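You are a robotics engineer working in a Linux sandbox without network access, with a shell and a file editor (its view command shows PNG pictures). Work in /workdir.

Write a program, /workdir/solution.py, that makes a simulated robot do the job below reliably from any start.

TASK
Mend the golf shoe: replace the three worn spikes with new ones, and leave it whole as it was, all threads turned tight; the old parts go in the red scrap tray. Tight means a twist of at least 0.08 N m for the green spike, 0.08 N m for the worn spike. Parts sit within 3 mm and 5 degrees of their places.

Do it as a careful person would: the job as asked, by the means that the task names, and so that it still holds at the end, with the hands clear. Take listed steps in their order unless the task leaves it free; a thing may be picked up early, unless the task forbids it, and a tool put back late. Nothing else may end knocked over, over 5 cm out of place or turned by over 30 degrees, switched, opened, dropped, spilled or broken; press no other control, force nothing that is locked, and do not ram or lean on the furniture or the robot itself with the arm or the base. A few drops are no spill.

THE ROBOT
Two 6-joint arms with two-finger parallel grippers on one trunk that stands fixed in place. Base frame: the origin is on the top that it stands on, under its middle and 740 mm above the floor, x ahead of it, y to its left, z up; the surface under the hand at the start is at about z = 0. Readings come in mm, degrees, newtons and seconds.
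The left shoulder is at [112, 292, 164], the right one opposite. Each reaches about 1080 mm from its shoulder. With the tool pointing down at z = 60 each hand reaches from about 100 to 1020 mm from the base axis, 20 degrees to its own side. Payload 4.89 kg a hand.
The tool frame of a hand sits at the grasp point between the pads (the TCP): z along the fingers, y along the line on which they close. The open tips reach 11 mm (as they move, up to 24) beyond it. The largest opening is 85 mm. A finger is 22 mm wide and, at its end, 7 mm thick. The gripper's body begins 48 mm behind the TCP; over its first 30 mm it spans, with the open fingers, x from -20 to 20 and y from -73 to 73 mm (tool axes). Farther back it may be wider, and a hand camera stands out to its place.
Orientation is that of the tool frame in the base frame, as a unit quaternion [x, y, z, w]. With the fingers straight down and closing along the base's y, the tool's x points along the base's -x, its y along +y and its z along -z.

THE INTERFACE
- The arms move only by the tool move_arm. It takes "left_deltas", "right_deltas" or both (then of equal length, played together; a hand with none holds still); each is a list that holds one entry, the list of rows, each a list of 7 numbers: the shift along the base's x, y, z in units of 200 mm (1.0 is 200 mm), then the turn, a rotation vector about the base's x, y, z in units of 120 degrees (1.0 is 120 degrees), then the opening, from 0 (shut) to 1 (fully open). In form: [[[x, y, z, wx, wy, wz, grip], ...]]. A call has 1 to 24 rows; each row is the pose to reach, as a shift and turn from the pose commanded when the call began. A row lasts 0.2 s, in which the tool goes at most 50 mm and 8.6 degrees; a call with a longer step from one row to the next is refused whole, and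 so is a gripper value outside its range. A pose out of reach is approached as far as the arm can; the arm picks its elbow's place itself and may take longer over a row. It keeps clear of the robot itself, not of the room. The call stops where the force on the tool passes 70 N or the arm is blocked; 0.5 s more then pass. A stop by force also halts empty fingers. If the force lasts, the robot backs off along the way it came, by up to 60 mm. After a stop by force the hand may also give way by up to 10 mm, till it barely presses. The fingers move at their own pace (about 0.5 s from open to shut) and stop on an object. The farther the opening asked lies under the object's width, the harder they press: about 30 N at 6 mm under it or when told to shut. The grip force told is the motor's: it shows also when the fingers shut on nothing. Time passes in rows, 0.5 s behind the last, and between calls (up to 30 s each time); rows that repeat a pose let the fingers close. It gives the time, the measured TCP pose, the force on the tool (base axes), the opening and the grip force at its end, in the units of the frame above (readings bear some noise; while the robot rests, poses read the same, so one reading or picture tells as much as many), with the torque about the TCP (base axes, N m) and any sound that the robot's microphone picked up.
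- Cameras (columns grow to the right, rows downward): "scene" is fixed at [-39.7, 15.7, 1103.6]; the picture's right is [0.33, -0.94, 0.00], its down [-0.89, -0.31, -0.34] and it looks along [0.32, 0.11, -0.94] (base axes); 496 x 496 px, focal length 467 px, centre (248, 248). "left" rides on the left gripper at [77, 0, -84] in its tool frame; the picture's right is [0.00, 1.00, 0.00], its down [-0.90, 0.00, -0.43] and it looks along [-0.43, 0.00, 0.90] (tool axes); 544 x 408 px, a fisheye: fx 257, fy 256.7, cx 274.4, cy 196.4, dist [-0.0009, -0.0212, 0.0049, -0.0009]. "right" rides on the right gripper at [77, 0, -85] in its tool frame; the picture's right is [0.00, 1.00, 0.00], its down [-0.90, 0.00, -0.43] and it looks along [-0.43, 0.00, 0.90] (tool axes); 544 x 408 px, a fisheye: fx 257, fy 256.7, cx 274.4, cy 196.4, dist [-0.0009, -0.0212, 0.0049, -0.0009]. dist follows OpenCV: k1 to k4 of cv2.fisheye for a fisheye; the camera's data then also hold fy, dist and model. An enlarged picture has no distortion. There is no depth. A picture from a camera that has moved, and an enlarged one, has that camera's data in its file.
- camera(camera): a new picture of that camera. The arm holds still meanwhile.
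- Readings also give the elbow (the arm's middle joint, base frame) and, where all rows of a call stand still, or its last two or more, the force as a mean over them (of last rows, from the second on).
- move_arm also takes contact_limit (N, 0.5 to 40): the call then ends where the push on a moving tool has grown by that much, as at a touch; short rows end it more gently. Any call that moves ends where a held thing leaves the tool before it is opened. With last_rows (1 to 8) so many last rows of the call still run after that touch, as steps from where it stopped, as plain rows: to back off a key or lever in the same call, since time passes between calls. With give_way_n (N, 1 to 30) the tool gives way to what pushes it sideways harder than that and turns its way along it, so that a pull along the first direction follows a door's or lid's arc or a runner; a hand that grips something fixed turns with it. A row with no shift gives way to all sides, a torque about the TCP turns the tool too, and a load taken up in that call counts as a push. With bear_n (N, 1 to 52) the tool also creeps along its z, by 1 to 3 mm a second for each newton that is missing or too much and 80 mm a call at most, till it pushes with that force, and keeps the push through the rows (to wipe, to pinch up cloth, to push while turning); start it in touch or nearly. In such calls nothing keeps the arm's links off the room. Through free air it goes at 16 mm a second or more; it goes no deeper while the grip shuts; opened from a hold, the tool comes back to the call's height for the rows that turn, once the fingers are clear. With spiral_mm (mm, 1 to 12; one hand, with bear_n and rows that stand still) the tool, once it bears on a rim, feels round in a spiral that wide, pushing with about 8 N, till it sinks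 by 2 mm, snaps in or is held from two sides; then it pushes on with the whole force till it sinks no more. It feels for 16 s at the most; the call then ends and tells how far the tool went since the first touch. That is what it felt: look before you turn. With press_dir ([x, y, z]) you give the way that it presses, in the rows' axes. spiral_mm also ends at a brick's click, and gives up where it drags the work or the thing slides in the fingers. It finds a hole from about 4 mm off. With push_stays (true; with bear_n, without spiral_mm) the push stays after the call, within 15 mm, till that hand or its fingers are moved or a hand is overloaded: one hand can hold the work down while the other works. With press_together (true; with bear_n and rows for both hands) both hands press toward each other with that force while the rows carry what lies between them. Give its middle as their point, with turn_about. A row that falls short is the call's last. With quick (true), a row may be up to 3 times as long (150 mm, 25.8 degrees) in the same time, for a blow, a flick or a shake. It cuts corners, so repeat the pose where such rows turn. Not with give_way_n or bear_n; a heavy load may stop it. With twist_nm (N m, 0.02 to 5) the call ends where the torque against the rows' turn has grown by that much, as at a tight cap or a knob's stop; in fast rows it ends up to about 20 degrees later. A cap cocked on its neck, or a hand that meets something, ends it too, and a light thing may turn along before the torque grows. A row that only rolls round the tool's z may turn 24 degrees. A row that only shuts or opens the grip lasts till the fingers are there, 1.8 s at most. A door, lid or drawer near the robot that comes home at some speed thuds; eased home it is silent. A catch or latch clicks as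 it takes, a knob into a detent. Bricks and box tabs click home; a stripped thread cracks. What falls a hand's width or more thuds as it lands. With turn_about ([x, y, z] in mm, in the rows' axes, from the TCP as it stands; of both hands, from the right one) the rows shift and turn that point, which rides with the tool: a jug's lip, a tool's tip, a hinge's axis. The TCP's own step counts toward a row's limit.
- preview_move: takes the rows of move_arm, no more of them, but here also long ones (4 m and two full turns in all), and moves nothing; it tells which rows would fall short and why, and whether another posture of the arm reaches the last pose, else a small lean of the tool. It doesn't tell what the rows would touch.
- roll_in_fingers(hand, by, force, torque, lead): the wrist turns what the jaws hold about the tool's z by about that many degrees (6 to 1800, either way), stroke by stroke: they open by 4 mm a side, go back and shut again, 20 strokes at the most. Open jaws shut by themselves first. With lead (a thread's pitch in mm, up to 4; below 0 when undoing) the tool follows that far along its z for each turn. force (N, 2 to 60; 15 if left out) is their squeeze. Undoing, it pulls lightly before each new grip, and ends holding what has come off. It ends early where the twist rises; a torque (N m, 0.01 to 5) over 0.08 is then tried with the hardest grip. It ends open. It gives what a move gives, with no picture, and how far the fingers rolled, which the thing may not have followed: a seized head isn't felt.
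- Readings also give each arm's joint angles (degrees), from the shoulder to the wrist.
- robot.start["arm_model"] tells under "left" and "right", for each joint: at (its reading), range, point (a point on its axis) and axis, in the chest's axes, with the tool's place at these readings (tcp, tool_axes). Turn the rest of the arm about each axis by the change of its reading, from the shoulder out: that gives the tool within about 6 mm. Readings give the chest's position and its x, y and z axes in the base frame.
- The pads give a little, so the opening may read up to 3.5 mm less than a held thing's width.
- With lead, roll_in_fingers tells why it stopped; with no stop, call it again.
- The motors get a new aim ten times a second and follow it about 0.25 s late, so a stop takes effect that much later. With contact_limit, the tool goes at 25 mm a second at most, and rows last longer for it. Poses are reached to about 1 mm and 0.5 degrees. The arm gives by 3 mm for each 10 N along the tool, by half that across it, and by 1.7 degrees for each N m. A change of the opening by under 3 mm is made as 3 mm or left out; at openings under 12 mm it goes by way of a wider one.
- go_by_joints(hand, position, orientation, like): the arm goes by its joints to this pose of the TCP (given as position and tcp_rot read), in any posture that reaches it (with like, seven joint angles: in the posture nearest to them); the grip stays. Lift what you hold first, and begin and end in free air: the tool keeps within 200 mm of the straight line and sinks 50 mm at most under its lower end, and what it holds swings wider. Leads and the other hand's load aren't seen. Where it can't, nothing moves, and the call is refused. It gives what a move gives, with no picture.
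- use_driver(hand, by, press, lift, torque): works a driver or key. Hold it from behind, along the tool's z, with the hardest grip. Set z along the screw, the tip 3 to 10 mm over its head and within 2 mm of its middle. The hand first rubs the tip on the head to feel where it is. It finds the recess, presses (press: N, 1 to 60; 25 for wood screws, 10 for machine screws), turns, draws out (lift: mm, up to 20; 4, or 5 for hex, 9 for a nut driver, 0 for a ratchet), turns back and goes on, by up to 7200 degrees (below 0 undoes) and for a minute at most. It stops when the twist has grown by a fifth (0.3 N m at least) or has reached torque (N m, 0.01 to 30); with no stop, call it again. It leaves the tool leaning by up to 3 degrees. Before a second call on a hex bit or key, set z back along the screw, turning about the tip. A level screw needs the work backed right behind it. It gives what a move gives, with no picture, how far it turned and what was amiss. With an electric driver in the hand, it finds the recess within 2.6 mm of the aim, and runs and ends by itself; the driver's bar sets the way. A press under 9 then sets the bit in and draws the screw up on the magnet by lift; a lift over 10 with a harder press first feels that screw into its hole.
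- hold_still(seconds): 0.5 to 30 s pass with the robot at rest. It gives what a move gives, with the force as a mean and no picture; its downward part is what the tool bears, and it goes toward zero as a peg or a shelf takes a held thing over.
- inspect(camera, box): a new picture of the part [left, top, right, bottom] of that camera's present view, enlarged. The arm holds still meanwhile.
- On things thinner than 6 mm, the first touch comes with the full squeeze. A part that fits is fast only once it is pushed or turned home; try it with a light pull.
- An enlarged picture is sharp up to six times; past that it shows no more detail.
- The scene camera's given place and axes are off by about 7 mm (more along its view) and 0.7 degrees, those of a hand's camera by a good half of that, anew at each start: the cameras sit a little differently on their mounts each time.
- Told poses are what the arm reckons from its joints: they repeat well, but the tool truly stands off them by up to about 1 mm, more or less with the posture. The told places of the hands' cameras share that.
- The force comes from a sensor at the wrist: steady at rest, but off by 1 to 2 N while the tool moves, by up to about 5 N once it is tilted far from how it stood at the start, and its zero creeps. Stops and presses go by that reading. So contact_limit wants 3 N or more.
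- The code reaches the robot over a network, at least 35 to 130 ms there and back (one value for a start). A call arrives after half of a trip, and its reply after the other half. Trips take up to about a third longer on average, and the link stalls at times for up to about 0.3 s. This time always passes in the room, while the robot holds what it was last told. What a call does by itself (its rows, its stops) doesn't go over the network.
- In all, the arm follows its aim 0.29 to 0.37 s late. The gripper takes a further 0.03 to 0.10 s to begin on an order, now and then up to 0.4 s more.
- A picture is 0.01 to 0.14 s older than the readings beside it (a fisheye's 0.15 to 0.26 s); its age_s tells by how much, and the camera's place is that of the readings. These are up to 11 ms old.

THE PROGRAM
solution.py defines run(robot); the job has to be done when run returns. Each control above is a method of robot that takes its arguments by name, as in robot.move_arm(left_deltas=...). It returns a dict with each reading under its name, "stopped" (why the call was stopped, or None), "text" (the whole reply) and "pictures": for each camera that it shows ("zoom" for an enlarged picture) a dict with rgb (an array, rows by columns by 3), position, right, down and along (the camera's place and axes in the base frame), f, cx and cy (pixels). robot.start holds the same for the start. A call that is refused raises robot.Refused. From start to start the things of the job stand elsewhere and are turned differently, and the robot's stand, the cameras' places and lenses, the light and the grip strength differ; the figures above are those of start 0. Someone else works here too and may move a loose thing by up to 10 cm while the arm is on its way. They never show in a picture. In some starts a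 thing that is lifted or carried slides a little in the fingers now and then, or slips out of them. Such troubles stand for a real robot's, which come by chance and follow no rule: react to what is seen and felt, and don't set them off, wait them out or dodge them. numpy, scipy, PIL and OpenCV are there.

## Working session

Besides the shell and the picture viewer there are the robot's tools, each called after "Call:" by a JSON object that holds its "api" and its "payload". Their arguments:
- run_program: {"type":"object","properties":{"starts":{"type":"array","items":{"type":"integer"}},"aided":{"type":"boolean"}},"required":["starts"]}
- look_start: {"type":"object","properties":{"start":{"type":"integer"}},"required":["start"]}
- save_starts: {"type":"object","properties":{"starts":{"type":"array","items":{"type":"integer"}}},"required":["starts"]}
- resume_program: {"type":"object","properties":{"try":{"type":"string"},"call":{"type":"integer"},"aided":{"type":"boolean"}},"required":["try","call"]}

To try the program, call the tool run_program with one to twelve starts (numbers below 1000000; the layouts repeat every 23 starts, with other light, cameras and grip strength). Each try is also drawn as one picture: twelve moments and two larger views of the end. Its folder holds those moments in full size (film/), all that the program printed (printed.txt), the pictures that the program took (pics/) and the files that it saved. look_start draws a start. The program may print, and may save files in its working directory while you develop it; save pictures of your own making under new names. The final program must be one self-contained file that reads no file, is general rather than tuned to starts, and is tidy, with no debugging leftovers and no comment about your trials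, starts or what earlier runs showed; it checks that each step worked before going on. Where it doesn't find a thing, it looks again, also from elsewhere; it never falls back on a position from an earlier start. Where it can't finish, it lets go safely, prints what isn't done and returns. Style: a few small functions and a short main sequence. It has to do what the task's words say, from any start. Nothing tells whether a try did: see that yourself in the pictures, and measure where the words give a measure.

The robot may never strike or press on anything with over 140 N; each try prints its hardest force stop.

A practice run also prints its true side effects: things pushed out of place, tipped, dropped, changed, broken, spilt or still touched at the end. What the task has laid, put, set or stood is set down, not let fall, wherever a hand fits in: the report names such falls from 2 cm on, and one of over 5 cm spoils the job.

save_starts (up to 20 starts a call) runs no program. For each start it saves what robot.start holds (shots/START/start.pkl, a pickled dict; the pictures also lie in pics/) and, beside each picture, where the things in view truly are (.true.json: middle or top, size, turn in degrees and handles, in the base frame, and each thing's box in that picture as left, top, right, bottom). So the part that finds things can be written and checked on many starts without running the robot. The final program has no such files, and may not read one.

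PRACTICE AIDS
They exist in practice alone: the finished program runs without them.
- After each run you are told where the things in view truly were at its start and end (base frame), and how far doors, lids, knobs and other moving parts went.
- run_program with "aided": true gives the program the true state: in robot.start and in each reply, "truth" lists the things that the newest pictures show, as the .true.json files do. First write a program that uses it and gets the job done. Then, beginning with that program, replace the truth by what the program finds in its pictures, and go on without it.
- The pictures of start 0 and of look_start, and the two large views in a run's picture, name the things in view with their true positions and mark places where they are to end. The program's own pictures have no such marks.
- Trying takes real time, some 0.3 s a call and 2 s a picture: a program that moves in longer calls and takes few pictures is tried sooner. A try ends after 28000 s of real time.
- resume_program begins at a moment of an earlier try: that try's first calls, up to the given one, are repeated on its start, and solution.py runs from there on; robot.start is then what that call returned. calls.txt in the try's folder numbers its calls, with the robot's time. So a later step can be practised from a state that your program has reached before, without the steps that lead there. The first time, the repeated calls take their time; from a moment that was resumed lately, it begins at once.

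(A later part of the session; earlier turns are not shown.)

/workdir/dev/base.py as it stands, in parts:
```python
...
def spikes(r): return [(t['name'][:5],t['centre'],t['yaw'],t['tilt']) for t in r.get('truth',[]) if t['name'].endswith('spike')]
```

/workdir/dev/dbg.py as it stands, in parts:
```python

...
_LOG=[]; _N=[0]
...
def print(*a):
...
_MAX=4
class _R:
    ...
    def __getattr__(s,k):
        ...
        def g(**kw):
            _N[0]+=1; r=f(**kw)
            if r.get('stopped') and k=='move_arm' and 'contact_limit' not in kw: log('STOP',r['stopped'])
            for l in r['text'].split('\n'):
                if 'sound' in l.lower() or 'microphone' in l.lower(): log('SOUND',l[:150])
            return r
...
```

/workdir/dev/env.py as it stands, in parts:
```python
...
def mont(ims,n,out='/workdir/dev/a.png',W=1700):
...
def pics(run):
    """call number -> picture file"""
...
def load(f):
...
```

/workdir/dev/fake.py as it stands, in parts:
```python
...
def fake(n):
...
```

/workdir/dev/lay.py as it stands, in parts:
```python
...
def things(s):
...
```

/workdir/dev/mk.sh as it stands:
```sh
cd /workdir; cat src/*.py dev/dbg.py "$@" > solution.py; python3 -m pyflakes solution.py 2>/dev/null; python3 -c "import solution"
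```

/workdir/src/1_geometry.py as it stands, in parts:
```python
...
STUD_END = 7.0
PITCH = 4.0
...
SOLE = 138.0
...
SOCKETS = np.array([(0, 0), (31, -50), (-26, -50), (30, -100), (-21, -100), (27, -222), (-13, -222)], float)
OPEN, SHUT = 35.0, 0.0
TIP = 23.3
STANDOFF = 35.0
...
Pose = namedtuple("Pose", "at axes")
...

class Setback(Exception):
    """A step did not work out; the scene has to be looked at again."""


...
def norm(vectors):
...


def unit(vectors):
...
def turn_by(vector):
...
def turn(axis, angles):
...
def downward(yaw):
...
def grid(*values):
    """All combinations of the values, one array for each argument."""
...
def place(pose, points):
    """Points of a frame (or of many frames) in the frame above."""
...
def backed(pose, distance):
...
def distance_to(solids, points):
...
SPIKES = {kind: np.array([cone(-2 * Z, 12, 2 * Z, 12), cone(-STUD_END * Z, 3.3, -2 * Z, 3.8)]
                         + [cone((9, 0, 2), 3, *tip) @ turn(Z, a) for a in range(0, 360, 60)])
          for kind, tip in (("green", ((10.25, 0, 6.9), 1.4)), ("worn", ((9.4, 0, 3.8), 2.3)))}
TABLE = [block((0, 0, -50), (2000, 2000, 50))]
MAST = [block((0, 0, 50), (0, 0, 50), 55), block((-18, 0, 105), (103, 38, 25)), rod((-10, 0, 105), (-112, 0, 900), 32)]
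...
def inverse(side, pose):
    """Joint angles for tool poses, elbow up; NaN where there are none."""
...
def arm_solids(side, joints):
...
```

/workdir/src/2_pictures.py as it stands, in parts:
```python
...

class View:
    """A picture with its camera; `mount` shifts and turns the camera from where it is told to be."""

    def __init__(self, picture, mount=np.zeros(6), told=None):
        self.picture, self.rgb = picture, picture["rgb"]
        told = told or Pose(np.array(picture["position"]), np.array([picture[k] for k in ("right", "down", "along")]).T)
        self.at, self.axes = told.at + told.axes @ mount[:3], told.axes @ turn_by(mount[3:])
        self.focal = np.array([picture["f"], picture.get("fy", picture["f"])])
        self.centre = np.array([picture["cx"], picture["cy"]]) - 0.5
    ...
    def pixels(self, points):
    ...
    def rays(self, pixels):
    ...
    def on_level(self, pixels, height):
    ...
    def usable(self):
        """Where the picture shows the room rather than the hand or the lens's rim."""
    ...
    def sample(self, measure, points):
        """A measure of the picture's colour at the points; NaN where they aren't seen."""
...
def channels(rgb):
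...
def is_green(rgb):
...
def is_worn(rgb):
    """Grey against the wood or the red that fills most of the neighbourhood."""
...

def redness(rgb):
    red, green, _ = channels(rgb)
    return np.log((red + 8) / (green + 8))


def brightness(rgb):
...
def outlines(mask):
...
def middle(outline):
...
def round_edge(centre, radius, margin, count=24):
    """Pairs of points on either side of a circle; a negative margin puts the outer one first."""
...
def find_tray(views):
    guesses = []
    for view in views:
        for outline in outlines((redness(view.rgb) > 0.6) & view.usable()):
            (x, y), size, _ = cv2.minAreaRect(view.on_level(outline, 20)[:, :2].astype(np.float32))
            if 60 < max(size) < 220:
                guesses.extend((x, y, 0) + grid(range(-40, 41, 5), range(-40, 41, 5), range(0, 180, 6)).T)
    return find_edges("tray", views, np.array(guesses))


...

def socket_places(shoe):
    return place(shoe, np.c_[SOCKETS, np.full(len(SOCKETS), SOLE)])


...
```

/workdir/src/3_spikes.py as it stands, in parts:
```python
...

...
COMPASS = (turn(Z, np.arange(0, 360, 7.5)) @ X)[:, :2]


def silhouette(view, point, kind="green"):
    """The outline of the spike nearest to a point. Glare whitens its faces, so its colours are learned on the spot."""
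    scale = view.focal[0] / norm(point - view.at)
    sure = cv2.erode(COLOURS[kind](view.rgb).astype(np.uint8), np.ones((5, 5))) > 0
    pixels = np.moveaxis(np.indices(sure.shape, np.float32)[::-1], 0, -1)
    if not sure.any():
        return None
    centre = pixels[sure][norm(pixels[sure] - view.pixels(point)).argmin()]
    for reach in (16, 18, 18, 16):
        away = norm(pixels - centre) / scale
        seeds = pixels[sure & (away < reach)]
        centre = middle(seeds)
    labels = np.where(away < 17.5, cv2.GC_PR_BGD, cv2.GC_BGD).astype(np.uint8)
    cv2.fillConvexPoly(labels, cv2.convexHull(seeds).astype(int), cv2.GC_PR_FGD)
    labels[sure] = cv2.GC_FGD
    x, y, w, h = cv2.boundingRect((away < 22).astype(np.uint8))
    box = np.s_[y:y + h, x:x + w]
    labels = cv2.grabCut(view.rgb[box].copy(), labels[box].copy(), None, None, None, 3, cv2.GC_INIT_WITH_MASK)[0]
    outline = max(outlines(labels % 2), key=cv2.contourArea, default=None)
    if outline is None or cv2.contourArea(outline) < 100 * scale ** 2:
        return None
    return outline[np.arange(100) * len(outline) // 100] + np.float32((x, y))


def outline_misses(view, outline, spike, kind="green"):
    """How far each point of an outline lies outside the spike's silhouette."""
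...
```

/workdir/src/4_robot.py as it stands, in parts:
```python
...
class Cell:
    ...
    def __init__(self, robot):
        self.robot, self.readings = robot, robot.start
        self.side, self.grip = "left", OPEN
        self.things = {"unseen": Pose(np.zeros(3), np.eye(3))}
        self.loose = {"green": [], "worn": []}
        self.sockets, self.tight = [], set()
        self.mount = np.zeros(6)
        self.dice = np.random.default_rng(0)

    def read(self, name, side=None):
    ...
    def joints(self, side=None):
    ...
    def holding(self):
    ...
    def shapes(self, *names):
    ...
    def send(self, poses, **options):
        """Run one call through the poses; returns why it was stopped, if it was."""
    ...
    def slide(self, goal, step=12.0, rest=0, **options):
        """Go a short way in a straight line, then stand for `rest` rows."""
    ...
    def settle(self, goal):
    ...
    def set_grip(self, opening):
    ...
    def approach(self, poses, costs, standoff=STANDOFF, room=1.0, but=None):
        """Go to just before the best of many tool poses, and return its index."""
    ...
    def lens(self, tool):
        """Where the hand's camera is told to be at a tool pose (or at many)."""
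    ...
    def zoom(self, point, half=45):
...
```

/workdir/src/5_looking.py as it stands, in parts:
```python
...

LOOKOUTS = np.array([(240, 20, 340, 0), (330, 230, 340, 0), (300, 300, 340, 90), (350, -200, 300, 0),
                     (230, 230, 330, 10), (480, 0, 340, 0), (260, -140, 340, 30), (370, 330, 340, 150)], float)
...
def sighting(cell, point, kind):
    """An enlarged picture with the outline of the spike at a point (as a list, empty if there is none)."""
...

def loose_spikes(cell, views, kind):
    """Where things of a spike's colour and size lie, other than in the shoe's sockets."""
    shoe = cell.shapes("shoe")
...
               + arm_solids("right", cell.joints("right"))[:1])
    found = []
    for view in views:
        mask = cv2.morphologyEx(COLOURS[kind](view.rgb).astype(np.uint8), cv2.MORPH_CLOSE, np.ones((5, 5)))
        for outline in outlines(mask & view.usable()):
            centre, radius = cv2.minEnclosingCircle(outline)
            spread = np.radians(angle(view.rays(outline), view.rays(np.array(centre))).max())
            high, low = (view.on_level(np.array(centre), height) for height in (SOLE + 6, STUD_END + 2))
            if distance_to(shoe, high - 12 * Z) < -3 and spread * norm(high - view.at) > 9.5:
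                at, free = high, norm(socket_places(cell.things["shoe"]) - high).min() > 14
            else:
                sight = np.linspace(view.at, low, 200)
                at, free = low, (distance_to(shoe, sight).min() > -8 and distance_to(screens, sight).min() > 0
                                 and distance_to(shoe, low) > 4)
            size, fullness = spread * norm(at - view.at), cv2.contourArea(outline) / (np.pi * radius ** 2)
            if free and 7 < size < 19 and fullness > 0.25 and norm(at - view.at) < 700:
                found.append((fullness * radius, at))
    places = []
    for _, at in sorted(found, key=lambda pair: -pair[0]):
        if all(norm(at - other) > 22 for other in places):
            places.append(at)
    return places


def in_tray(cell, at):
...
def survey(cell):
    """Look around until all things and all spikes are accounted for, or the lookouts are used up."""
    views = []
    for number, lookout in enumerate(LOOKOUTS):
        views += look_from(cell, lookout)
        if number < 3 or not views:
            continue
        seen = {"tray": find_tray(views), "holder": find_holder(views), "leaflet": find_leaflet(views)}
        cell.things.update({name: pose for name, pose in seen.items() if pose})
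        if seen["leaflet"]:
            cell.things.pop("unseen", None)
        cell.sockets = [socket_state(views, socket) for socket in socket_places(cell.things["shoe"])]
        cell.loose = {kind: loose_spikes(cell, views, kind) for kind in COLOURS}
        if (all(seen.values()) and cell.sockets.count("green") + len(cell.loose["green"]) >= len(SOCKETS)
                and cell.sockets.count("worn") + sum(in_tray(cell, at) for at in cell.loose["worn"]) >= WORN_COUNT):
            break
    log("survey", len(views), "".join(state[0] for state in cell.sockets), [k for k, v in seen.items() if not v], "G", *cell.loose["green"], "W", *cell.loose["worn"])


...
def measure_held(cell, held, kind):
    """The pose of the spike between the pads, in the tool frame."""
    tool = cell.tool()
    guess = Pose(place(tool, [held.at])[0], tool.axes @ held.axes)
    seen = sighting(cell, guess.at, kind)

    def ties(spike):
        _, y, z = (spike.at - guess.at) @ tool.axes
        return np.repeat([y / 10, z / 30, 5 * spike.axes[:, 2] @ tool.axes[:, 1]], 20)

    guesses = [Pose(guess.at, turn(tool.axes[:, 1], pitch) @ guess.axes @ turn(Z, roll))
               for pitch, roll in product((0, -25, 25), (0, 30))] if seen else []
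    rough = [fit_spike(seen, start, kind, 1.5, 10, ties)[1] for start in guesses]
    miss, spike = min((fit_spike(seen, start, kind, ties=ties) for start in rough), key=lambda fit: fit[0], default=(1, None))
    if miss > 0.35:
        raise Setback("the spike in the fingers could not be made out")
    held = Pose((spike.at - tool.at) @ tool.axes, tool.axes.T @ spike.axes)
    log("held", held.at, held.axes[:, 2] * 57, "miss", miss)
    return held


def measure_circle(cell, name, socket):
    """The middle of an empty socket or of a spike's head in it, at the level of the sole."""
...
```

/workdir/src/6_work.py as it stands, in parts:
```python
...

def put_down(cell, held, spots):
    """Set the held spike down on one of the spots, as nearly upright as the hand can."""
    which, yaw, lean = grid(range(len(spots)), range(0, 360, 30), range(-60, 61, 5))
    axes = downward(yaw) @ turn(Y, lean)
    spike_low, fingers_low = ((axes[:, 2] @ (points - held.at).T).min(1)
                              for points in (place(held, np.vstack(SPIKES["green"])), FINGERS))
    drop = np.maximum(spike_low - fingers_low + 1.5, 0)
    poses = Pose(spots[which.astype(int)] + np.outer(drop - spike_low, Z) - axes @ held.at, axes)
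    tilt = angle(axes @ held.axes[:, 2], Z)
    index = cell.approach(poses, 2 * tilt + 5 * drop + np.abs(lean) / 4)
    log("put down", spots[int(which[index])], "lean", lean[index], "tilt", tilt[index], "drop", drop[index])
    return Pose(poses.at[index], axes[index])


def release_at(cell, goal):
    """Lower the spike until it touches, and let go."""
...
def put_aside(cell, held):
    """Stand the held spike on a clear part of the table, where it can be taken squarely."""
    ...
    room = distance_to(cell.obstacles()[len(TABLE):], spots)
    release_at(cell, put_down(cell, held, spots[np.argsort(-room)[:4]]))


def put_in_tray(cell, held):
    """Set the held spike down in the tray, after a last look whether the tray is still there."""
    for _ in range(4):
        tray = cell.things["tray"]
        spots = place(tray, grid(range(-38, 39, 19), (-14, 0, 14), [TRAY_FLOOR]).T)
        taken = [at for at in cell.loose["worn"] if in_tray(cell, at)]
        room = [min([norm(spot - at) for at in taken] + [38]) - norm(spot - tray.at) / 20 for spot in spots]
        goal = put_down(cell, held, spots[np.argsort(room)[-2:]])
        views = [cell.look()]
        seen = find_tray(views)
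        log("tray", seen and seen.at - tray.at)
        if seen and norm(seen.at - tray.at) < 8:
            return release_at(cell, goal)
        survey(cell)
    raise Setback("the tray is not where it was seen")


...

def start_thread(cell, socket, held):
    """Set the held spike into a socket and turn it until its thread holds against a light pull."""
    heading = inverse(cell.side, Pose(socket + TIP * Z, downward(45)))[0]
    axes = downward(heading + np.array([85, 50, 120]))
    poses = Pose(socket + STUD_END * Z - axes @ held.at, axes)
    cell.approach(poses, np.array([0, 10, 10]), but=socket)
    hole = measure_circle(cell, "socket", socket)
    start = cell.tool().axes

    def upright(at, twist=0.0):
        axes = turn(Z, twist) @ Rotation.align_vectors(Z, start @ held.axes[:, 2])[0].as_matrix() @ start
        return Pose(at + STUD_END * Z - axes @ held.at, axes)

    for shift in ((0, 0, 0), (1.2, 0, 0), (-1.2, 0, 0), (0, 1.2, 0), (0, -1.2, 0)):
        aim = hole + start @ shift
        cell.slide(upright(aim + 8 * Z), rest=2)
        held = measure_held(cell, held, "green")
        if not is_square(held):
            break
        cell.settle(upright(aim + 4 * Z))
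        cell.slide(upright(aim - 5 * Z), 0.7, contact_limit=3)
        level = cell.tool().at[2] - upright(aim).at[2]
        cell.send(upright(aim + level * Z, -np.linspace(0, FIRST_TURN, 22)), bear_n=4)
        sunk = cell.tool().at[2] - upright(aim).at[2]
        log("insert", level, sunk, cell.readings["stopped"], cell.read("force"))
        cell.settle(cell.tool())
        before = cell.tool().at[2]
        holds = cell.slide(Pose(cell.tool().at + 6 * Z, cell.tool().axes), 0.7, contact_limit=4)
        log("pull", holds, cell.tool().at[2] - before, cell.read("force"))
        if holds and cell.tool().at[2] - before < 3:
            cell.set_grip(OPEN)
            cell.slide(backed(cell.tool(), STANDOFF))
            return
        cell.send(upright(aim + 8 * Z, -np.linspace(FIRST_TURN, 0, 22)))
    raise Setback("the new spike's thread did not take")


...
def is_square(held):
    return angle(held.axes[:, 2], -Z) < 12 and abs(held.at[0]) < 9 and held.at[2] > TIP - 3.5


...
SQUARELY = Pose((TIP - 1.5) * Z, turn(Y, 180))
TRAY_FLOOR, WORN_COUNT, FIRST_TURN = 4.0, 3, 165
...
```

View /workdir/dev/a.png

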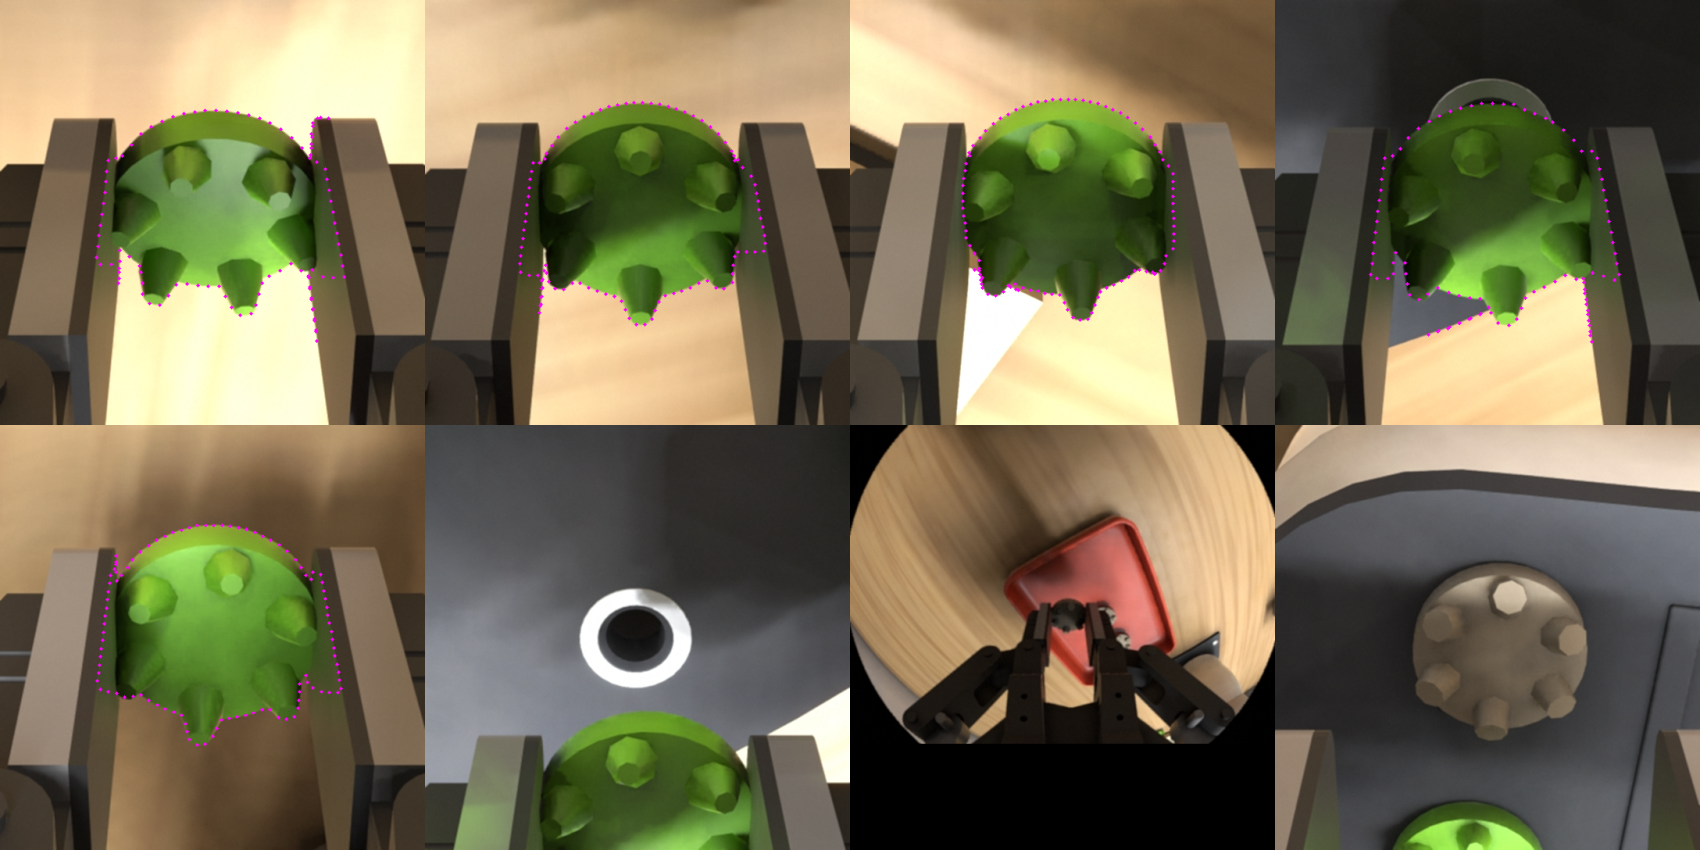

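```bash
cd /workdir && cat > dev/t7.py <<'E'
exec(open('/workdir/dev/env.py').read())
P=pics('runs/014_start21'); ims=[]
for n in [n for n in P if 260<n<=290]:
    v=View(load(P[n])); im=v.rgb.copy()
    m=is_worn(im)&v.usable()
    for o in outlines(m): cv2.polylines(im,[o.astype(int)],True,(255,0,255),1)
    ims.append(im[:330])
mont(ims[:6],3)
E
python3 dev/t7.py
```

```text
(no output)
```

View /workdir/dev/a.png

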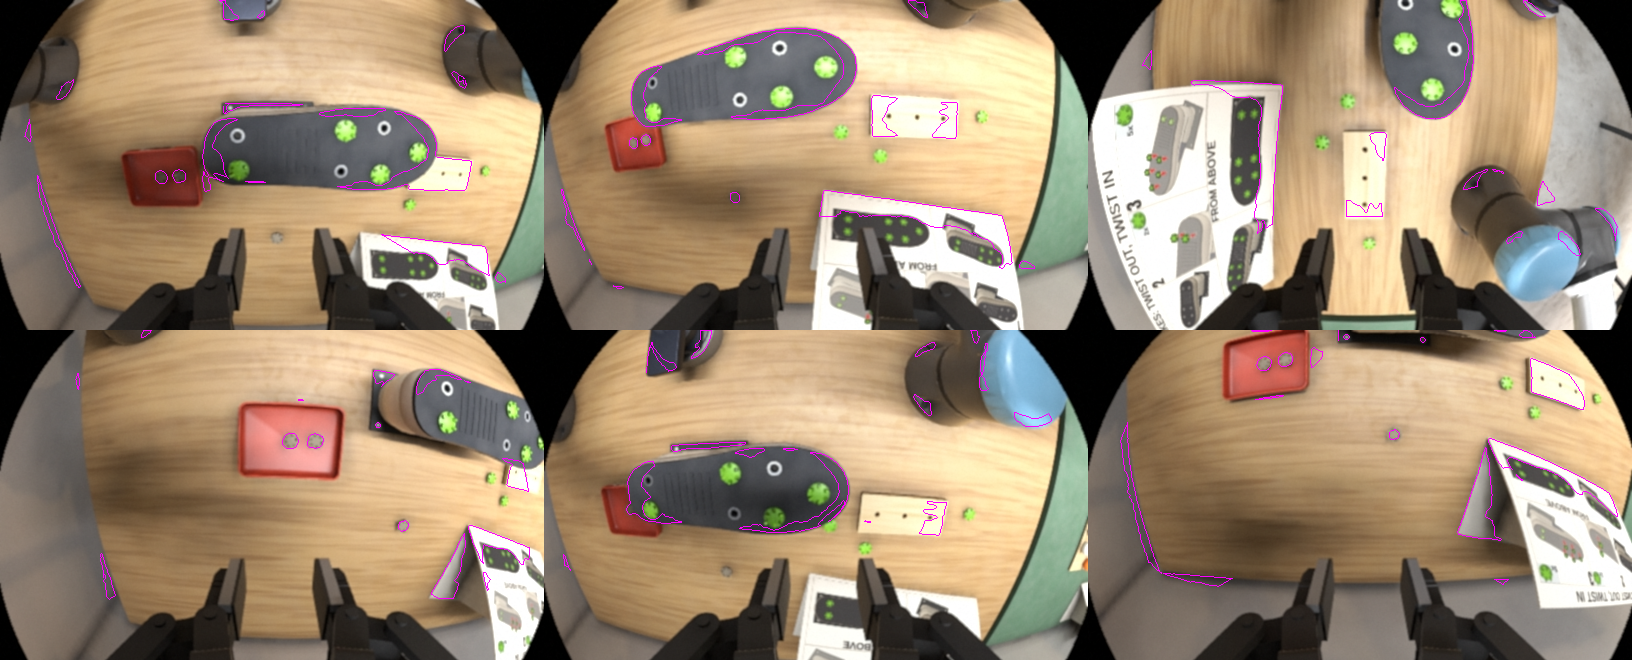

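```bash
cd /workdir && python3 - <<'E'
import sys; sys.path.insert(0,'dev'); from ed import *
sub(1,'((9.4, 0, 3.8), 2.3)','((9.7, 0, 4.8), 2.1)')
fn(2,'is_worn','''
def is_worn(rgb, scale):
    """Spike-sized spots that are greyer than the wood or the tray, or lighter than the sole (scale: pixels a mm)."""
    def standing_out(image):
        small = cv2.resize(image, None, fx=0.5 / scale, fy=0.5 / scale, interpolation=cv2.INTER_AREA)
        ground = cv2.morphologyEx(small, cv2.MORPH_OPEN, cv2.getStructuringElement(cv2.MORPH_ELLIPSE, (25, 25)))
        return image - cv2.resize(ground, image.shape[::-1])

    red, green, blue = np.log(channels(rgb) + 8)
    greyer = (standing_out(blue - red) > 0.15) & (red > np.median(red) - 0.9)
    lighter = (standing_out(red) > 0.5) & (blue - red > -0.45)
    return (greyer | lighter) & (np.abs(red + blue - 2 * green) < 0.2)
''')
fn(2,'redness','''
def redness(rgb):
    red, green, blue = np.log(channels(rgb) + 8)
    return np.minimum(red + blue - 2 * green, red - green)
''')
sub(2,'redness(view.rgb) > 0.6','redness(view.rgb) > 0.3')
sub(3,'COLOURS = {"green": is_green, "worn": is_worn}\n','','COLOURS[kind](view.rgb).astype(np.uint8)','spike_mask(view, kind, scale)','def silhouette(','''def spike_mask(view, kind, scale):
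    return ((is_green(view.rgb) if kind == "green" else is_worn(view.rgb, scale)) & view.usable()).astype(np.uint8)


def silhouette(''','np.arange(100) * len(outline) // 100','np.arange(120) * len(outline) // 120')
fn(5,'loose_spikes','''
def loose_spikes(cell, views, kind):
    """Where things of a spike's colour and size lie, other than in the shoe's sockets; the clearest first."""
    shoe, sockets = cell.shapes("shoe"), socket_places(cell.things["shoe"])
    screens = (cell.shapes("leaflet", "walls") + MAST + arm_solids("left", cell.joints("left"))
               + arm_solids("right", cell.joints("right"))[:1])
    found = []
    for view in views:
        mask = cv2.morphologyEx(spike_mask(view, kind, view.focal[0] / view.at[2]), cv2.MORPH_CLOSE, np.ones((3, 3)))
        inward = cv2.distanceTransform(mask, cv2.DIST_L2, 5)
        for outline in outlines(cv2.dilate(np.uint8((inward > 2) & (inward == cv2.dilate(inward, np.ones((9, 9))))), np.ones((5, 5)))):
            pixel = middle(outline)
            high, low = (view.on_level(pixel, height) for height in (SOLE + 6, STUD_END + 2))
            radius = inward[round(pixel[1]), round(pixel[0])]
            if distance_to(shoe, high - 15 * Z) < -7:
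                at, free = high, norm(sockets - high).min() > 16
            else:
                sight = np.linspace(view.at, low, 200)
                at, free = low, (distance_to(shoe, sight).min() > -8 and distance_to(screens, sight).min() > 0
                                 and distance_to(shoe, low) > 4 and low[0] > 0)
            if free and SMALLEST[kind] < radius * norm(at - view.at) / view.focal[0] < 17 and norm(at - view.at) < 650:
                found.append((radius, at))
    places = []
    for _, at in sorted(found, key=lambda pair: -pair[0]):
        if all(norm(at - other) > 19 for other in places):
            places.append(at)
    return sorted(places, key=lambda at: -sum(radius for radius, other in found if norm(at - other) < 10))
''')
sub(5,'for kind in COLOURS}','for kind in SPIKES}','LOOKOUTS = ','SMALLEST = {"green": 4, "worn": 7.5}\nLOOKOUTS = ')
sub(5,'''        if (all(seen.values()) and cell.sockets.count("green") + len(cell.loose["green"]) >= len(SOCKETS)
                and cell.sockets.count("worn") + sum(in_tray(cell, at) for at in cell.loose["worn"]) >= WORN_COUNT):
            break
''','''        green = cell.sockets.count("green") + len(cell.loose["green"])
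        worn = cell.sockets.count("worn") + sum(in_tray(cell, at) for at in cell.loose["worn"]) + cell.holding()
        if all(seen.values()) and green >= len(SOCKETS) and worn >= WORN_COUNT:
            break
''')
sub(5,'''    seen = sighting(cell, guess.at, kind)

''','''    seen = [(view, outline[np.abs((view.at + view.rays(outline) * norm(guess.at - view.at) - tool.at) @ tool.axes[:, 1]) < 10.3])
            for view, outline in sighting(cell, guess.at, kind)]

''','z / 30','z / 15','if miss > 0.35:','if miss > 0.3:')
E
cat > dev/t7.py <<'E'
exec(open('/workdir/dev/fake.py').read())
log=print
P=pics('runs/014_start21'); ims=[]; c=fake(21); c.mount=m=pickle.load(open('dev/mounts.pkl','rb'))[21]
for a,b in ((260,290),(320,345),(370,395),(430,454),(198,221),(225,252)):
    V=[View(load(P[n]),m) for n in P if a<n<=b]; t=time.time()
    print(*[p.round() for p in loose_spikes(c,V,'worn')],'|',*[p.round() for p in loose_spikes(c,V,'green')],round(time.time()-t,1),find_tray(V).at)
L=c.lens(Pose(np.zeros(3),np.eye(3))); f0=View(c.robot.start['pictures']['right'])
for n in (310,363,414,420,473):
    v=View(load(P[n]),m); v0=View(v.picture)
    y=v0.axes[:,0]; d=unit(SQUARELY.at-L.at); ax=Rotation.align_vectors([v0.axes[:,2],y],[d,Y])[0].as_matrix()
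    tool=Pose(v0.at-ax@L.at,ax); c.tool=lambda:tool; c.zoom=lambda p:v
    try: measure_held(c,SQUARELY,'green')
    except Setback as e: print(e)
E
python3 dev/t7.py
```

```text
[209. 232. 144.] [247. 230. 144.] [280. 321.   9.] [ 308. -134.    9.] [284. 430.   9.] [319. 305.   9.] [ 310. -172.    9.] [227. 238. 144.] [318. 427.   9.] [439.  39.   9.] [260. 209. 144.] [282. 364.   9.] [280. 395.   9.] [278. 342.   9.] [309. 345.   9.] [ 234. -224.    9.] [197. 206. 144.] [294.  23.   9.] [239. -33. 144.] [316. 388.   9.] [238. 179. 144.] [168.  45.   9.] [188. 131. 144.] [82. -8.  9.] [302. 228.   9.] | [327. 240.   9.] [372. 307.   9.] [289. 510.   9.] 0.4 [ 308.77 -170.72    0.  ]
[207. 232. 144.] [ 310. -171.    9.] [ 308. -134.    9.] [248. 229. 144.] [280. 373.   9.] [439.  40.   9.] [257. 194. 144.] [287. 350.   9.] [320. 303.   9.] [280. 426.   9.] [320. 360.   9.] [282. 328.   9.] [ 233. -173.    9.] [315. 383.   9.] [240. -34. 144.] [301. -66.   9.] [167.  49.   9.] [300. 221.   9.] [155. 254.   9.] | [371. 307.   9.] [327. 239.   9.] [ 479. -122.    9.] 0.3 [ 309.13 -170.69    0.  ]
[207. 231. 144.] [ 308. -134.    9.] [ 310. -170.    9.] [280. 430.   9.] [280. 308.   9.] [241. 234. 144.] [317. 433.   9.] [440.  38.   9.] [280. 408.   9.] [239. -32. 144.] [270. 129. 144.] [311. 349.   9.] [256. 198. 144.] [279. 370.   9.] [318. 306.   9.] [319. 387.   9.] [273. 185. 144.] [272. -78.   9.] [277. 345.   9.] [297. -85.   9.] [165.  42.   9.] | [399. 122.   9.] [370. 306.   9.] [ 480. -123.    9.] 0.3 [ 308.59 -170.96    0.  ]
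[283. 431.   9.] [214. 234. 144.] [ 307. -134.    9.] [ 310. -172.    9.] [247. 232. 144.] [320. 431.   9.] [439.  38.   9.] [280. 411.   9.] [255. 201. 144.] [318. 307.   9.] [280. 371.   9.] [319. 409.   9.] [278. 305.   9.] [277. 324.   9.] [257. -32. 144.] [238. -32. 144.] [272. -79.   9.] [ 241. -239.    9.] [163.  43.   9.] [140.  37.   9.] [311.  62.   9.] [246. 281.   9.] | [400. 121.   9.] [481. -42.   9.] [ 479. -122.    9.] 0.3 [ 308.5  -170.93    0.  ]
[208. 232. 144.] [ 307. -134.    9.] [ 310. -171.    9.] [246. 233. 144.] [284. 384.   9.] [319. 305.   9.] [280. 434.   9.] [319. 433.   9.] [258. -32. 144.] [255. 198. 144.] [283. 304.   9.] [280. 331.   9.] [319. 408.   9.] [278. 357.   9.] [281. 404.   9.] [238. -33. 144.] [300. 228.   9.] [285. 145.   9.] [161.  45.   9.] [310. 364.   9.] | [371. 306.   9.] [328. 240.   9.] [291. 507.   9.] 0.3 [ 308.87 -170.93    0.  ]
[245. 231. 144.] [ 308. -135.    9.] [227. 239. 144.] [ 311. -172.    9.] [261. 204. 144.] [318. 307.   9.] [204. 224. 144.] [315. 393.   9.] [280. 419.   9.] [315. 433.   9.] [279. 371.   9.] [280. 395.   9.] [279. 318.   9.] [277. 143. 144.] [238. -32. 144.] [258. -31. 144.] [186. 122. 144.] [ 239. -145.    9.] [82.  3.  9.] [162.  41.   9.] [289. 293.   9.] | [370. 306.   9.] [328. 239.   9.] [290. 506.   9.] 0.4 [ 308.72 -170.88    0.  ]
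held [-18.8    0.36   7.32] [-57.     0.29   0.4 ] miss 0.28003167806450274
the spike in the fingers could not be made out
the spike in the fingers could not be made out
the spike in the fingers could not be made out
held [-15.5    0.31   5.09] [-56.63   0.19   6.52] miss 0.2781853788658765
```

```bash
cd /workdir && python3 - <<'E'
import sys; sys.path.insert(0,'dev'); from ed import *
fn(2,'is_worn','''
def greyness(rgb):
    """High on a worn spike, as against the wood, the tray and new spikes."""
    red, green, blue = np.log(channels(rgb) + 8)
    return blue - np.maximum(red, green)
''')
sub(2,'def socket_places(shoe):','''def patches(view, measure, height, least):
    """The places at a height where a patch of a spike's size stands out, each with its contrast."""
    level = np.moveaxis(np.mgrid[0:720:2, -560:720:2, height:height + 1][..., 0], 0, -1)
    image = view.sample(measure, level).astype(np.float32)
    inner, outer = (np.sort([np.roll(image, shift, (0, 1)) for shift in np.round(steps * COMPASS[::4]).astype(int)], 0)
                    for steps in (3, 9))
    contrast = cv2.GaussianBlur(np.nan_to_num(inner[5] - outer[8]) / least, (0, 0), 1.5)
    peaks = (contrast > 1) & (contrast == cv2.dilate(contrast, np.ones((15, 15)))) & (norm(level - view.at) < 650)
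    return list(zip(level[peaks], contrast[peaks]))


def socket_places(shoe):''')
sub(2,'class View:','''COMPASS = (turn(Z, np.arange(0, 360, 7.5)) @ X)[:, :2]


class View:''')
sub(3,'COMPASS = (turn(Z, np.arange(0, 360, 7.5)) @ X)[:, :2]\n\n\n','','spike_mask(view, kind, scale),','spike_mask(view, point, kind).astype(np.uint8),')
fn(3,'spike_mask','''
def telltale(kind, height):
    """The measure of colour by which a spike stands out at this height, and by how much at least."""
    return (is_green, 0.4) if kind == "green" else (greyness, 0.1) if height < SOLE else (brightness, 0.4)


def spike_mask(view, point, kind):
    if kind == "green":
        return is_green(view.rgb)
    measure, least = telltale(kind, point[2])
    inner, outer = np.nan_to_num(np.sort(view.sample(measure, round_edge(point, 12, 7)), 0)[12])
    return measure(view.rgb) > outer + max(0.6 * (inner - outer), least)
''')
fn(3,'fit_spike','''
def fit_spike(sightings, guess, kind, softness=0.25, steps=30, ties=lambda spike: []):
    """The mean miss and the pose, near the guess, that best explains the (view, outline) pairs."""
    def pose(change):
        return Pose(guess.at + change[:3], turn_by(5 * change[3:]) @ guess.axes)

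    def misses(spike):
        return np.concatenate([outline_misses(view, outline, spike, kind) for view, outline in sightings])

    def softened(change):
        spike = pose(change)
        off = misses(spike) / softness
        return np.r_[np.sign(off) * np.sqrt(np.log1p(off ** 2)), ties(spike)]

    best = pose(least_squares(softened, np.zeros(6), max_nfev=steps, x_scale=3.0).x)
    return np.minimum(np.abs(misses(best)), 1).mean(), best
''')
fn(5,'loose_spikes','''
def loose_spikes(cell, views, kind):
    """Where spikes lie, other than in the shoe's sockets; the clearest first."""
    shoe, sockets = cell.shapes("shoe"), socket_places(cell.things["shoe"])
    screens = (cell.shapes("leaflet", "walls") + MAST + arm_solids("left", cell.joints("left"))
               + arm_solids("right", cell.joints("right"))[:1])
    found = []
    for view, height in product(views, (STUD_END + 2, SOLE + 6)):
        measure, least = telltale(kind, height)
        for at, contrast in patches(view, measure, height, least):
            sight = np.linspace(view.at, at, 200)
            on_sole = distance_to(shoe, at - 15 * Z) < -7 and norm(sockets - at).min() > 16
            in_sight = distance_to(shoe, sight).min() > -8 and distance_to(screens, sight).min() > 0
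            if on_sole if height > SOLE else in_sight and distance_to(shoe, at) > 4:
                found.append((at, min(contrast, 2.4) / norm(at - view.at)))
    places = []
    for at, _ in sorted(found, key=lambda seen: -sum(weight for other, weight in [seen, *found] if norm(seen[0] - other) < 10)):
        if all(norm(at - other) > 19 for other in places):
            places.append(at)
    return places
''')
sub(5,'SMALLEST = {"green": 4, "worn": 7.5}\n','','return np.repeat([y / 10, z / 15, 5 * spike.axes[:, 2] @ tool.axes[:, 1]], 20)','return [5 * y, 4 * z, 200 * spike.axes[:, 2] @ tool.axes[:, 1]]')
E
sed -i 's/^    y=v0.axes.*/    print(v0.centre,v0.axes[:,2]); y=v0.axes[:,0]; d=unit(SQUARELY.at-L.at-L.axes@m[:3]); d=L.axes@turn_by(m[3:]).T@L.axes.T@d; ax=Rotation.align_vectors([v0.rays(np.array([271.5,271.5])),y],[d,Y])[0].as_matrix(); print(ax[:,2])/' dev/t7.py; python3 dev/t7.py
```

```text
[ 308. -134.    9.] [ 310. -176.    9.] [438.  40.   9.] [ 278. -232.    9.] [ 280. -120.    9.] [330. -96.   9.] [306.  42.   9.] [320. -10.   9.] [ 334. -130.    9.] [316. -52.   9.] [76. 46.  9.] [338. 160.   9.] [ 342. -234.    9.] | [328. 238.   9.] [370. 308.   9.] [290. 508.   9.] 1.8 [ 308.77 -170.72    0.  ]
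[ 310. -172.    9.] [ 308. -134.    9.] [440.  38.   9.] [ 278. -232.    9.] [ 280. -120.    9.] [316. -44.   9.] [318.  -6.   9.] [ 344. -234.    9.] | [372. 308.   9.] [328. 238.   9.] [ 480. -122.    9.] 1.7 [ 309.13 -170.69    0.  ]
[ 310. -172.    9.] [ 308. -136.    9.] [440.  38.   9.] [ 278. -232.    9.] [ 280. -122.    9.] [ 344. -236.    9.] [318. -14.   9.] [330. -92.   9.] [314. -58.   9.] [ 332. -126.    9.] | [400. 120.   9.] [372. 308.   9.] [ 480. -122.    9.] 1.7 [ 308.59 -170.96    0.  ]
[ 310. -172.    9.] [ 308. -134.    9.] [440.  38.   9.] [ 282. -230.    9.] [ 276. -126.    9.] [316. -40.   9.] [ 342. -234.    9.] [320. -98.   9.] | [400. 122.   9.] [480. -42.   9.] [ 480. -122.    9.] 1.5 [ 308.5  -170.93    0.  ]
[ 310. -172.    9.] [ 308. -134.    9.] [ 272. -122.    9.] [ 280. -232.    9.] [312. -44.   9.] [330. -94.   9.] [314.  -4.   9.] [338. 162.   9.] [ 334. -128.    9.] [340. 124.   9.] [326. 220.   9.] [ 344. -236.    9.] | [328. 240.   9.] [370. 306.   9.] [290. 508.   9.] 1.5 [ 308.87 -170.93    0.  ]
[ 308. -134.    9.] [ 310. -172.    9.] [ 278. -232.    9.] [ 274. -126.    9.] [ 346. -230.    9.] [314. -34.   9.] [306.  50.   9.] [318. -86.   9.] [ 322. -114.    9.] [74. 58.  9.] | [370. 308.   9.] [328. 240.   9.] [292. 508.   9.] 1.8 [ 308.72 -170.88    0.  ]
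[242.9 -26.4] [-0.05  0.58 -0.81]
[-0.01  0.19 -0.98]
held [ 1.34  0.1  21.83] [ -9.89  -0.04 -56.13] miss 0.07572713959458746
[242.9 -21.1] [-0.42  0.11 -0.9 ]
[-0.02 -0.01 -1.  ]
held [ 1.27  0.14 21.81] [  0.09   0.02 -57.  ] miss 0.03975898685005971
[242.9 -21.1] [-0.36 -0.24 -0.9 ]
[-0.   -0.02 -1.  ]
held [ 1.76  0.15 21.86] [ -0.22   0.   -57.  ] miss 0.07720400355957802
[243.2 -15.1] [-0.36  0.21 -0.91]
[ 0.01 -0.01 -1.  ]
held [ 1.09  0.21 21.83] [  0.52  -0.03 -57.  ] miss 0.06350426165714028
[242.9 -21.1] [ 0.07 -0.43 -0.9 ]
[-0.01 -0.01 -1.  ]
held [ 1.63  0.11 21.95] [ -0.42  -0.02 -57.  ] miss 0.06538962908457563
```

```bash
cd /workdir && python3 - <<'E'
import sys; sys.path.insert(0,'dev'); from ed import *
sub(2,'return blue - np.maximum(red, green)','return np.where(redness(rgb) > 0.15, -1, blue - np.maximum(red, green))')
E
cat > dev/t8.py <<'E'
exec(open('/workdir/dev/fake.py').read())
P=pics('runs/014_start21'); ims=[]; c=fake(21); c.mount=m=pickle.load(open('dev/mounts.pkl','rb'))[21]
for a,b in ((260,290),(198,221)):
    V=[View(load(P[n]),m) for n in P if a<n<=b]; t=time.time()
    A=[(i,at,k) for i,v in enumerate(V) for at,k in patches(v,greyness,9,.1)]
    for p in loose_spikes(c,V,'worn'): print(p,[(i,round(float(k),1),V[i].rgb[tuple(V[i].pixels(at).round().astype(int)[::-1])].tolist()) for i,at,k in A if norm(at-p)<10])
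E
python3 dev/t8.py
```

```text
[ 308. -134.    9.] [(0, 6.3, [74, 65, 56]), (1, 6.8, [154, 142, 124]), (3, 7.7, [184, 172, 152]), (5, 7.3, [171, 159, 141]), (6, 7.0, [145, 132, 116]), (7, 5.3, [113, 102, 90])]
[ 310. -172.    9.] [(0, 5.9, [73, 64, 52]), (1, 6.4, [145, 132, 115]), (3, 7.4, [175, 162, 142]), (4, 6.1, [88, 80, 68]), (5, 7.2, [163, 151, 133]), (6, 6.9, [130, 119, 103])]
[438.  40.   9.] [(1, 2.1, [88, 79, 66]), (3, 2.1, [182, 170, 151]), (5, 1.5, [174, 162, 143]), (7, 2.5, [81, 73, 63])]
[ 276. -124.    9.] [(1, 2.8, [101, 105, 108])]
[330. -96.   9.] [(4, 1.8, [55, 55, 59])]
[306.  42.   9.] [(6, 1.4, [100, 102, 107])]
[320. -10.   9.] [(0, 1.3, [44, 44, 46])]
[ 328. -132.    9.] [(4, 1.6, [56, 64, 53])]
[316. -52.   9.] [(0, 1.1, [39, 39, 39])]
[76. 46.  9.] [(7, 1.5, [90, 91, 94])]
[338. 160.   9.] [(4, 1.0, [53, 54, 58])]
[ 310. -172.    9.] [(0, 5.9, [79, 69, 58]), (1, 6.7, [159, 147, 128]), (3, 7.3, [176, 164, 141]), (4, 6.2, [96, 86, 74]), (5, 7.2, [190, 176, 156]), (6, 7.1, [142, 130, 112])]
[ 308. -134.    9.] [(0, 6.5, [85, 76, 65]), (1, 6.8, [160, 149, 130]), (3, 7.6, [192, 179, 158]), (5, 7.3, [193, 180, 159]), (6, 7.2, [157, 144, 126])]
[ 270. -120.    9.] [(1, 3.7, [94, 99, 99])]
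[330. -92.   9.] [(4, 1.9, [57, 57, 59])]
[312. -44.   9.] [(0, 1.6, [56, 57, 59])]
[314.  -4.   9.] [(0, 1.2, [58, 59, 63])]
[ 330. -126.    9.] [(4, 1.4, [63, 84, 47])]
[338. 162.   9.] [(4, 1.1, [55, 57, 59])]
[276. -92.   9.] [(1, 1.2, [93, 94, 99])]
[340. 124.   9.] [(4, 1.0, [54, 55, 59])]
[326. 220.   9.] [(0, 1.0, [94, 96, 101])]
```

```bash
cd /workdir && python3 - <<'E'
import sys; sys.path.insert(0,'dev'); from ed import *
sub(5,'''            in_sight = distance_to(shoe, sight).min() > -8 and distance_to(screens, sight).min() > 0
''','''            in_sight = (distance_to(shoe, sight).min() > (-6 if kind == "green" else 3)
                        and distance_to(screens, sight).min() > 0)
''')
fn(6,'put_in_tray','''
def put_in_tray(cell, held):
    """Set the held spike down in the tray, after a last look whether the spot below is free and red."""
    for _ in range(4):
        tray = cell.things["tray"]
        spots = place(tray, grid(range(-40, 41, 20), (-14, 0, 14), [TRAY_FLOOR]).T)
        taken = [at for at in cell.loose["worn"] if in_tray(cell, at)]
        room = [min([norm(spot - at) for at in taken] + [36]) - norm(spot - tray.at) / 20 for spot in spots]
        goal, spot = hover_over(cell, held, spots[np.argsort(room)[-2:]])
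        below = np.nan_to_num(cell.zoom(spot).sample(redness, round_edge(spot, 6, 3)))
        log("tray", np.mean(below > 0.1), np.median(below))
        if np.mean(below > 0.1) > 0.6:
            return release_at(cell, goal)
        survey(cell)
    raise Setback("the tray is not where it was seen")
''')
sub(6,'def put_down(cell, held, spots):\n    """Set the held spike down on one of the spots, as nearly upright as the hand can."""','def hover_over(cell, held, spots):\n    """Bring the held spike over one of the spots, as nearly upright as may be; returns the pose to let go and the spot."""','return Pose(poses.at[index], axes[index])','return Pose(poses.at[index], axes[index]), spots[int(which[index])]','put_down(cell, held, spots[np.argsort(-room)[:4]]))','hover_over(cell, held, spots[np.argsort(-room)[:4]])[0])')
fn(6,'start_thread','''
def start_thread(cell, socket, held):
    """Set the held spike into a socket and turn it until its thread holds against a light pull."""
    heading = inverse(cell.side, Pose(socket + TIP * Z, downward(45)))[0]
    axes = downward(heading + np.array([85, 50, 120]))
    start = axes[cell.approach(Pose(socket + STUD_END * Z - axes @ held.at, axes), np.array([0, 10, 10]), but=socket)]
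    hole = measure_circle(cell, "socket", socket)
    for shift in ((0, 0, 0), (1.2, 0, 0), (-1.2, 0, 0), (0, 1.2, 0), (0, -1.2, 0)):
        held = measure_held(cell, held, "green")
        if not is_square(held):
            break
        aim = hole + start @ shift
        axes = Rotation.align_vectors(Z, start @ held.axes[:, 2])[0].as_matrix() @ start
        seat = aim + (STUD_END - 0.7) * Z - axes @ held.at
        # Along the camera's line of sight the stud meets the hole however deep it sits in the fingers.
        sight = axes @ (held.at - cell.lens(HERE).at)
        cell.settle(Pose(seat + 6 * sight / sight[2], axes))
        cell.slide(Pose(seat - 6 * sight / sight[2], axes), 0.6, contact_limit=3)
        at = cell.tool().at
        spare = min(at[2] - TIP - SOLE, 2.4) - 0.5
        log("insert", at - seat, "spare", spare, cell.read("force"))
        if spare < 0.7:
            break
        twists = turn(Z, -np.linspace(0, 360 * spare / PITCH, 22))
        cell.send(Pose(aim + twists @ (np.r_[seat[:2], at[2]] - aim), twists @ axes), bear_n=4)
        turned = cell.tool()
        holds = cell.slide(Pose(turned.at + 6 * Z, turned.axes), 0.7, contact_limit=5)
        log("sunk", turned.at[2] - at[2], "pull", bool(holds), cell.tool().at[2] - turned.at[2], cell.read("force"))
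        if holds and cell.tool().at[2] - turned.at[2] < 3:
            cell.set_grip(OPEN)
            cell.slide(backed(cell.tool(), STANDOFF))
            return
        cell.slide(backed(turned, STANDOFF))
        cell.send(Pose(np.tile(cell.tool().at, (22, 1)), twists[::-1] @ axes))
    raise Setback("the new spike's thread did not take")
''')
sub(6,' and held.at[2] > TIP - 3.5','')
sub(1,'''

class Setback''','''HERE = Pose(np.zeros(3), np.eye(3))


class Setback''')
sub(4,'Pose(np.zeros(3), np.eye(3))','HERE'); sub(5,'Pose(np.zeros(3), np.eye(3))','HERE')
s=open('dev/dbg.py').read()
s=s.replace("            for l in r['text']","            if k=='preview_move' and 'fall short' in r['text']: log('PREVIEW',r['text'][:260].replace('\\n',' '))\n            for l in r['text']")
open('dev/dbg.py','w').write(s)
E
sh dev/mk.sh
```

```text
(no output)
```

Call:
{"api": "run_program", "payload": {"starts": [21]}}

```text
start 21: the program ran to its end; ended at 716 s after 366 calls; force stops 0; side effects: rs spike is still touched; picture: runs/015_start21/film.png
truly, at the start (base frame, mm): green spike middle [255.0, -6.0, 141.0], turned -90.0 degrees; green spike middle [371.0, 309.0, 8.0], turned 11.0 degrees; green spike middle [290.0, 511.0, 8.0], turned -34.0 degrees; green spike middle [207.0, 116.0, 141.0], turned -90.0 degrees; green spike middle [259.0, 166.0, 141.0], turned -90.0 degrees; green spike middle [328.0, 241.0, 8.0], turned -167.0 degrees; green spike middle [228.0, 216.0, 141.0], turned -90.0 degrees; worn spike middle [215.0, -6.0, 141.0], turned -90.0 degrees; worn spike middle [258.0, 116.0, 141.0], turned -90.0 degrees; worn spike middle [202.0, 166.0, 141.0], turned -90.0 degrees; red scrap tray top [310.0, -170.0, 4.0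], turned -90.0 degrees; leaflet middle [567.0, 398.0, 133.0], turned -101.0 degrees; red scrap tray middle [310.0, -170.0, 13.0], turned -90.0 degrees
truly, at the end (base frame, mm): green spike middle [255.0, -6.0, 141.0], turned -90.0 degrees; green spike middle [259.0, 114.0, 181.0], turned -138.0 degrees; green spike middle [480.0, 81.0, 8.0], turned 100.0 degrees; green spike middle [207.0, 116.0, 141.0], turned -90.0 degrees; green spike middle [259.0, 166.0, 141.0], turned -90.0 degrees; green spike middle [202.0, 166.0, 141.0], turned -85.0 degrees; green spike middle [228.0, 216.0, 141.0], turned -90.0 degrees; worn spike middle [310.0, -211.0, 12.0], turned 172.0 degrees; worn spike middle [309.0, -130.0, 12.0], turned 164.0 degrees; worn spike middle [309.0, -171.0, 12.0], turned -105.0 degrees; red scrap tray top [310.0, -170.0, 4.0], turned -90.0 degrees; spike holder middle [300.0, 370.0, 9.0], turned -90.0 degrees; red scrap tray middle [310.0, -170.0, 13.0], turned -90.0 degrees; leaflet middle [567.0, 398.0, 133.0], turned -101.0 degrees
[231] Setback: there is no free way to the place
[280] Setback: the spike in the fingers could not be made out
[321] Setback: there is no free way to the place
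[366] Setback: the spike in the fingers could not be made out
```

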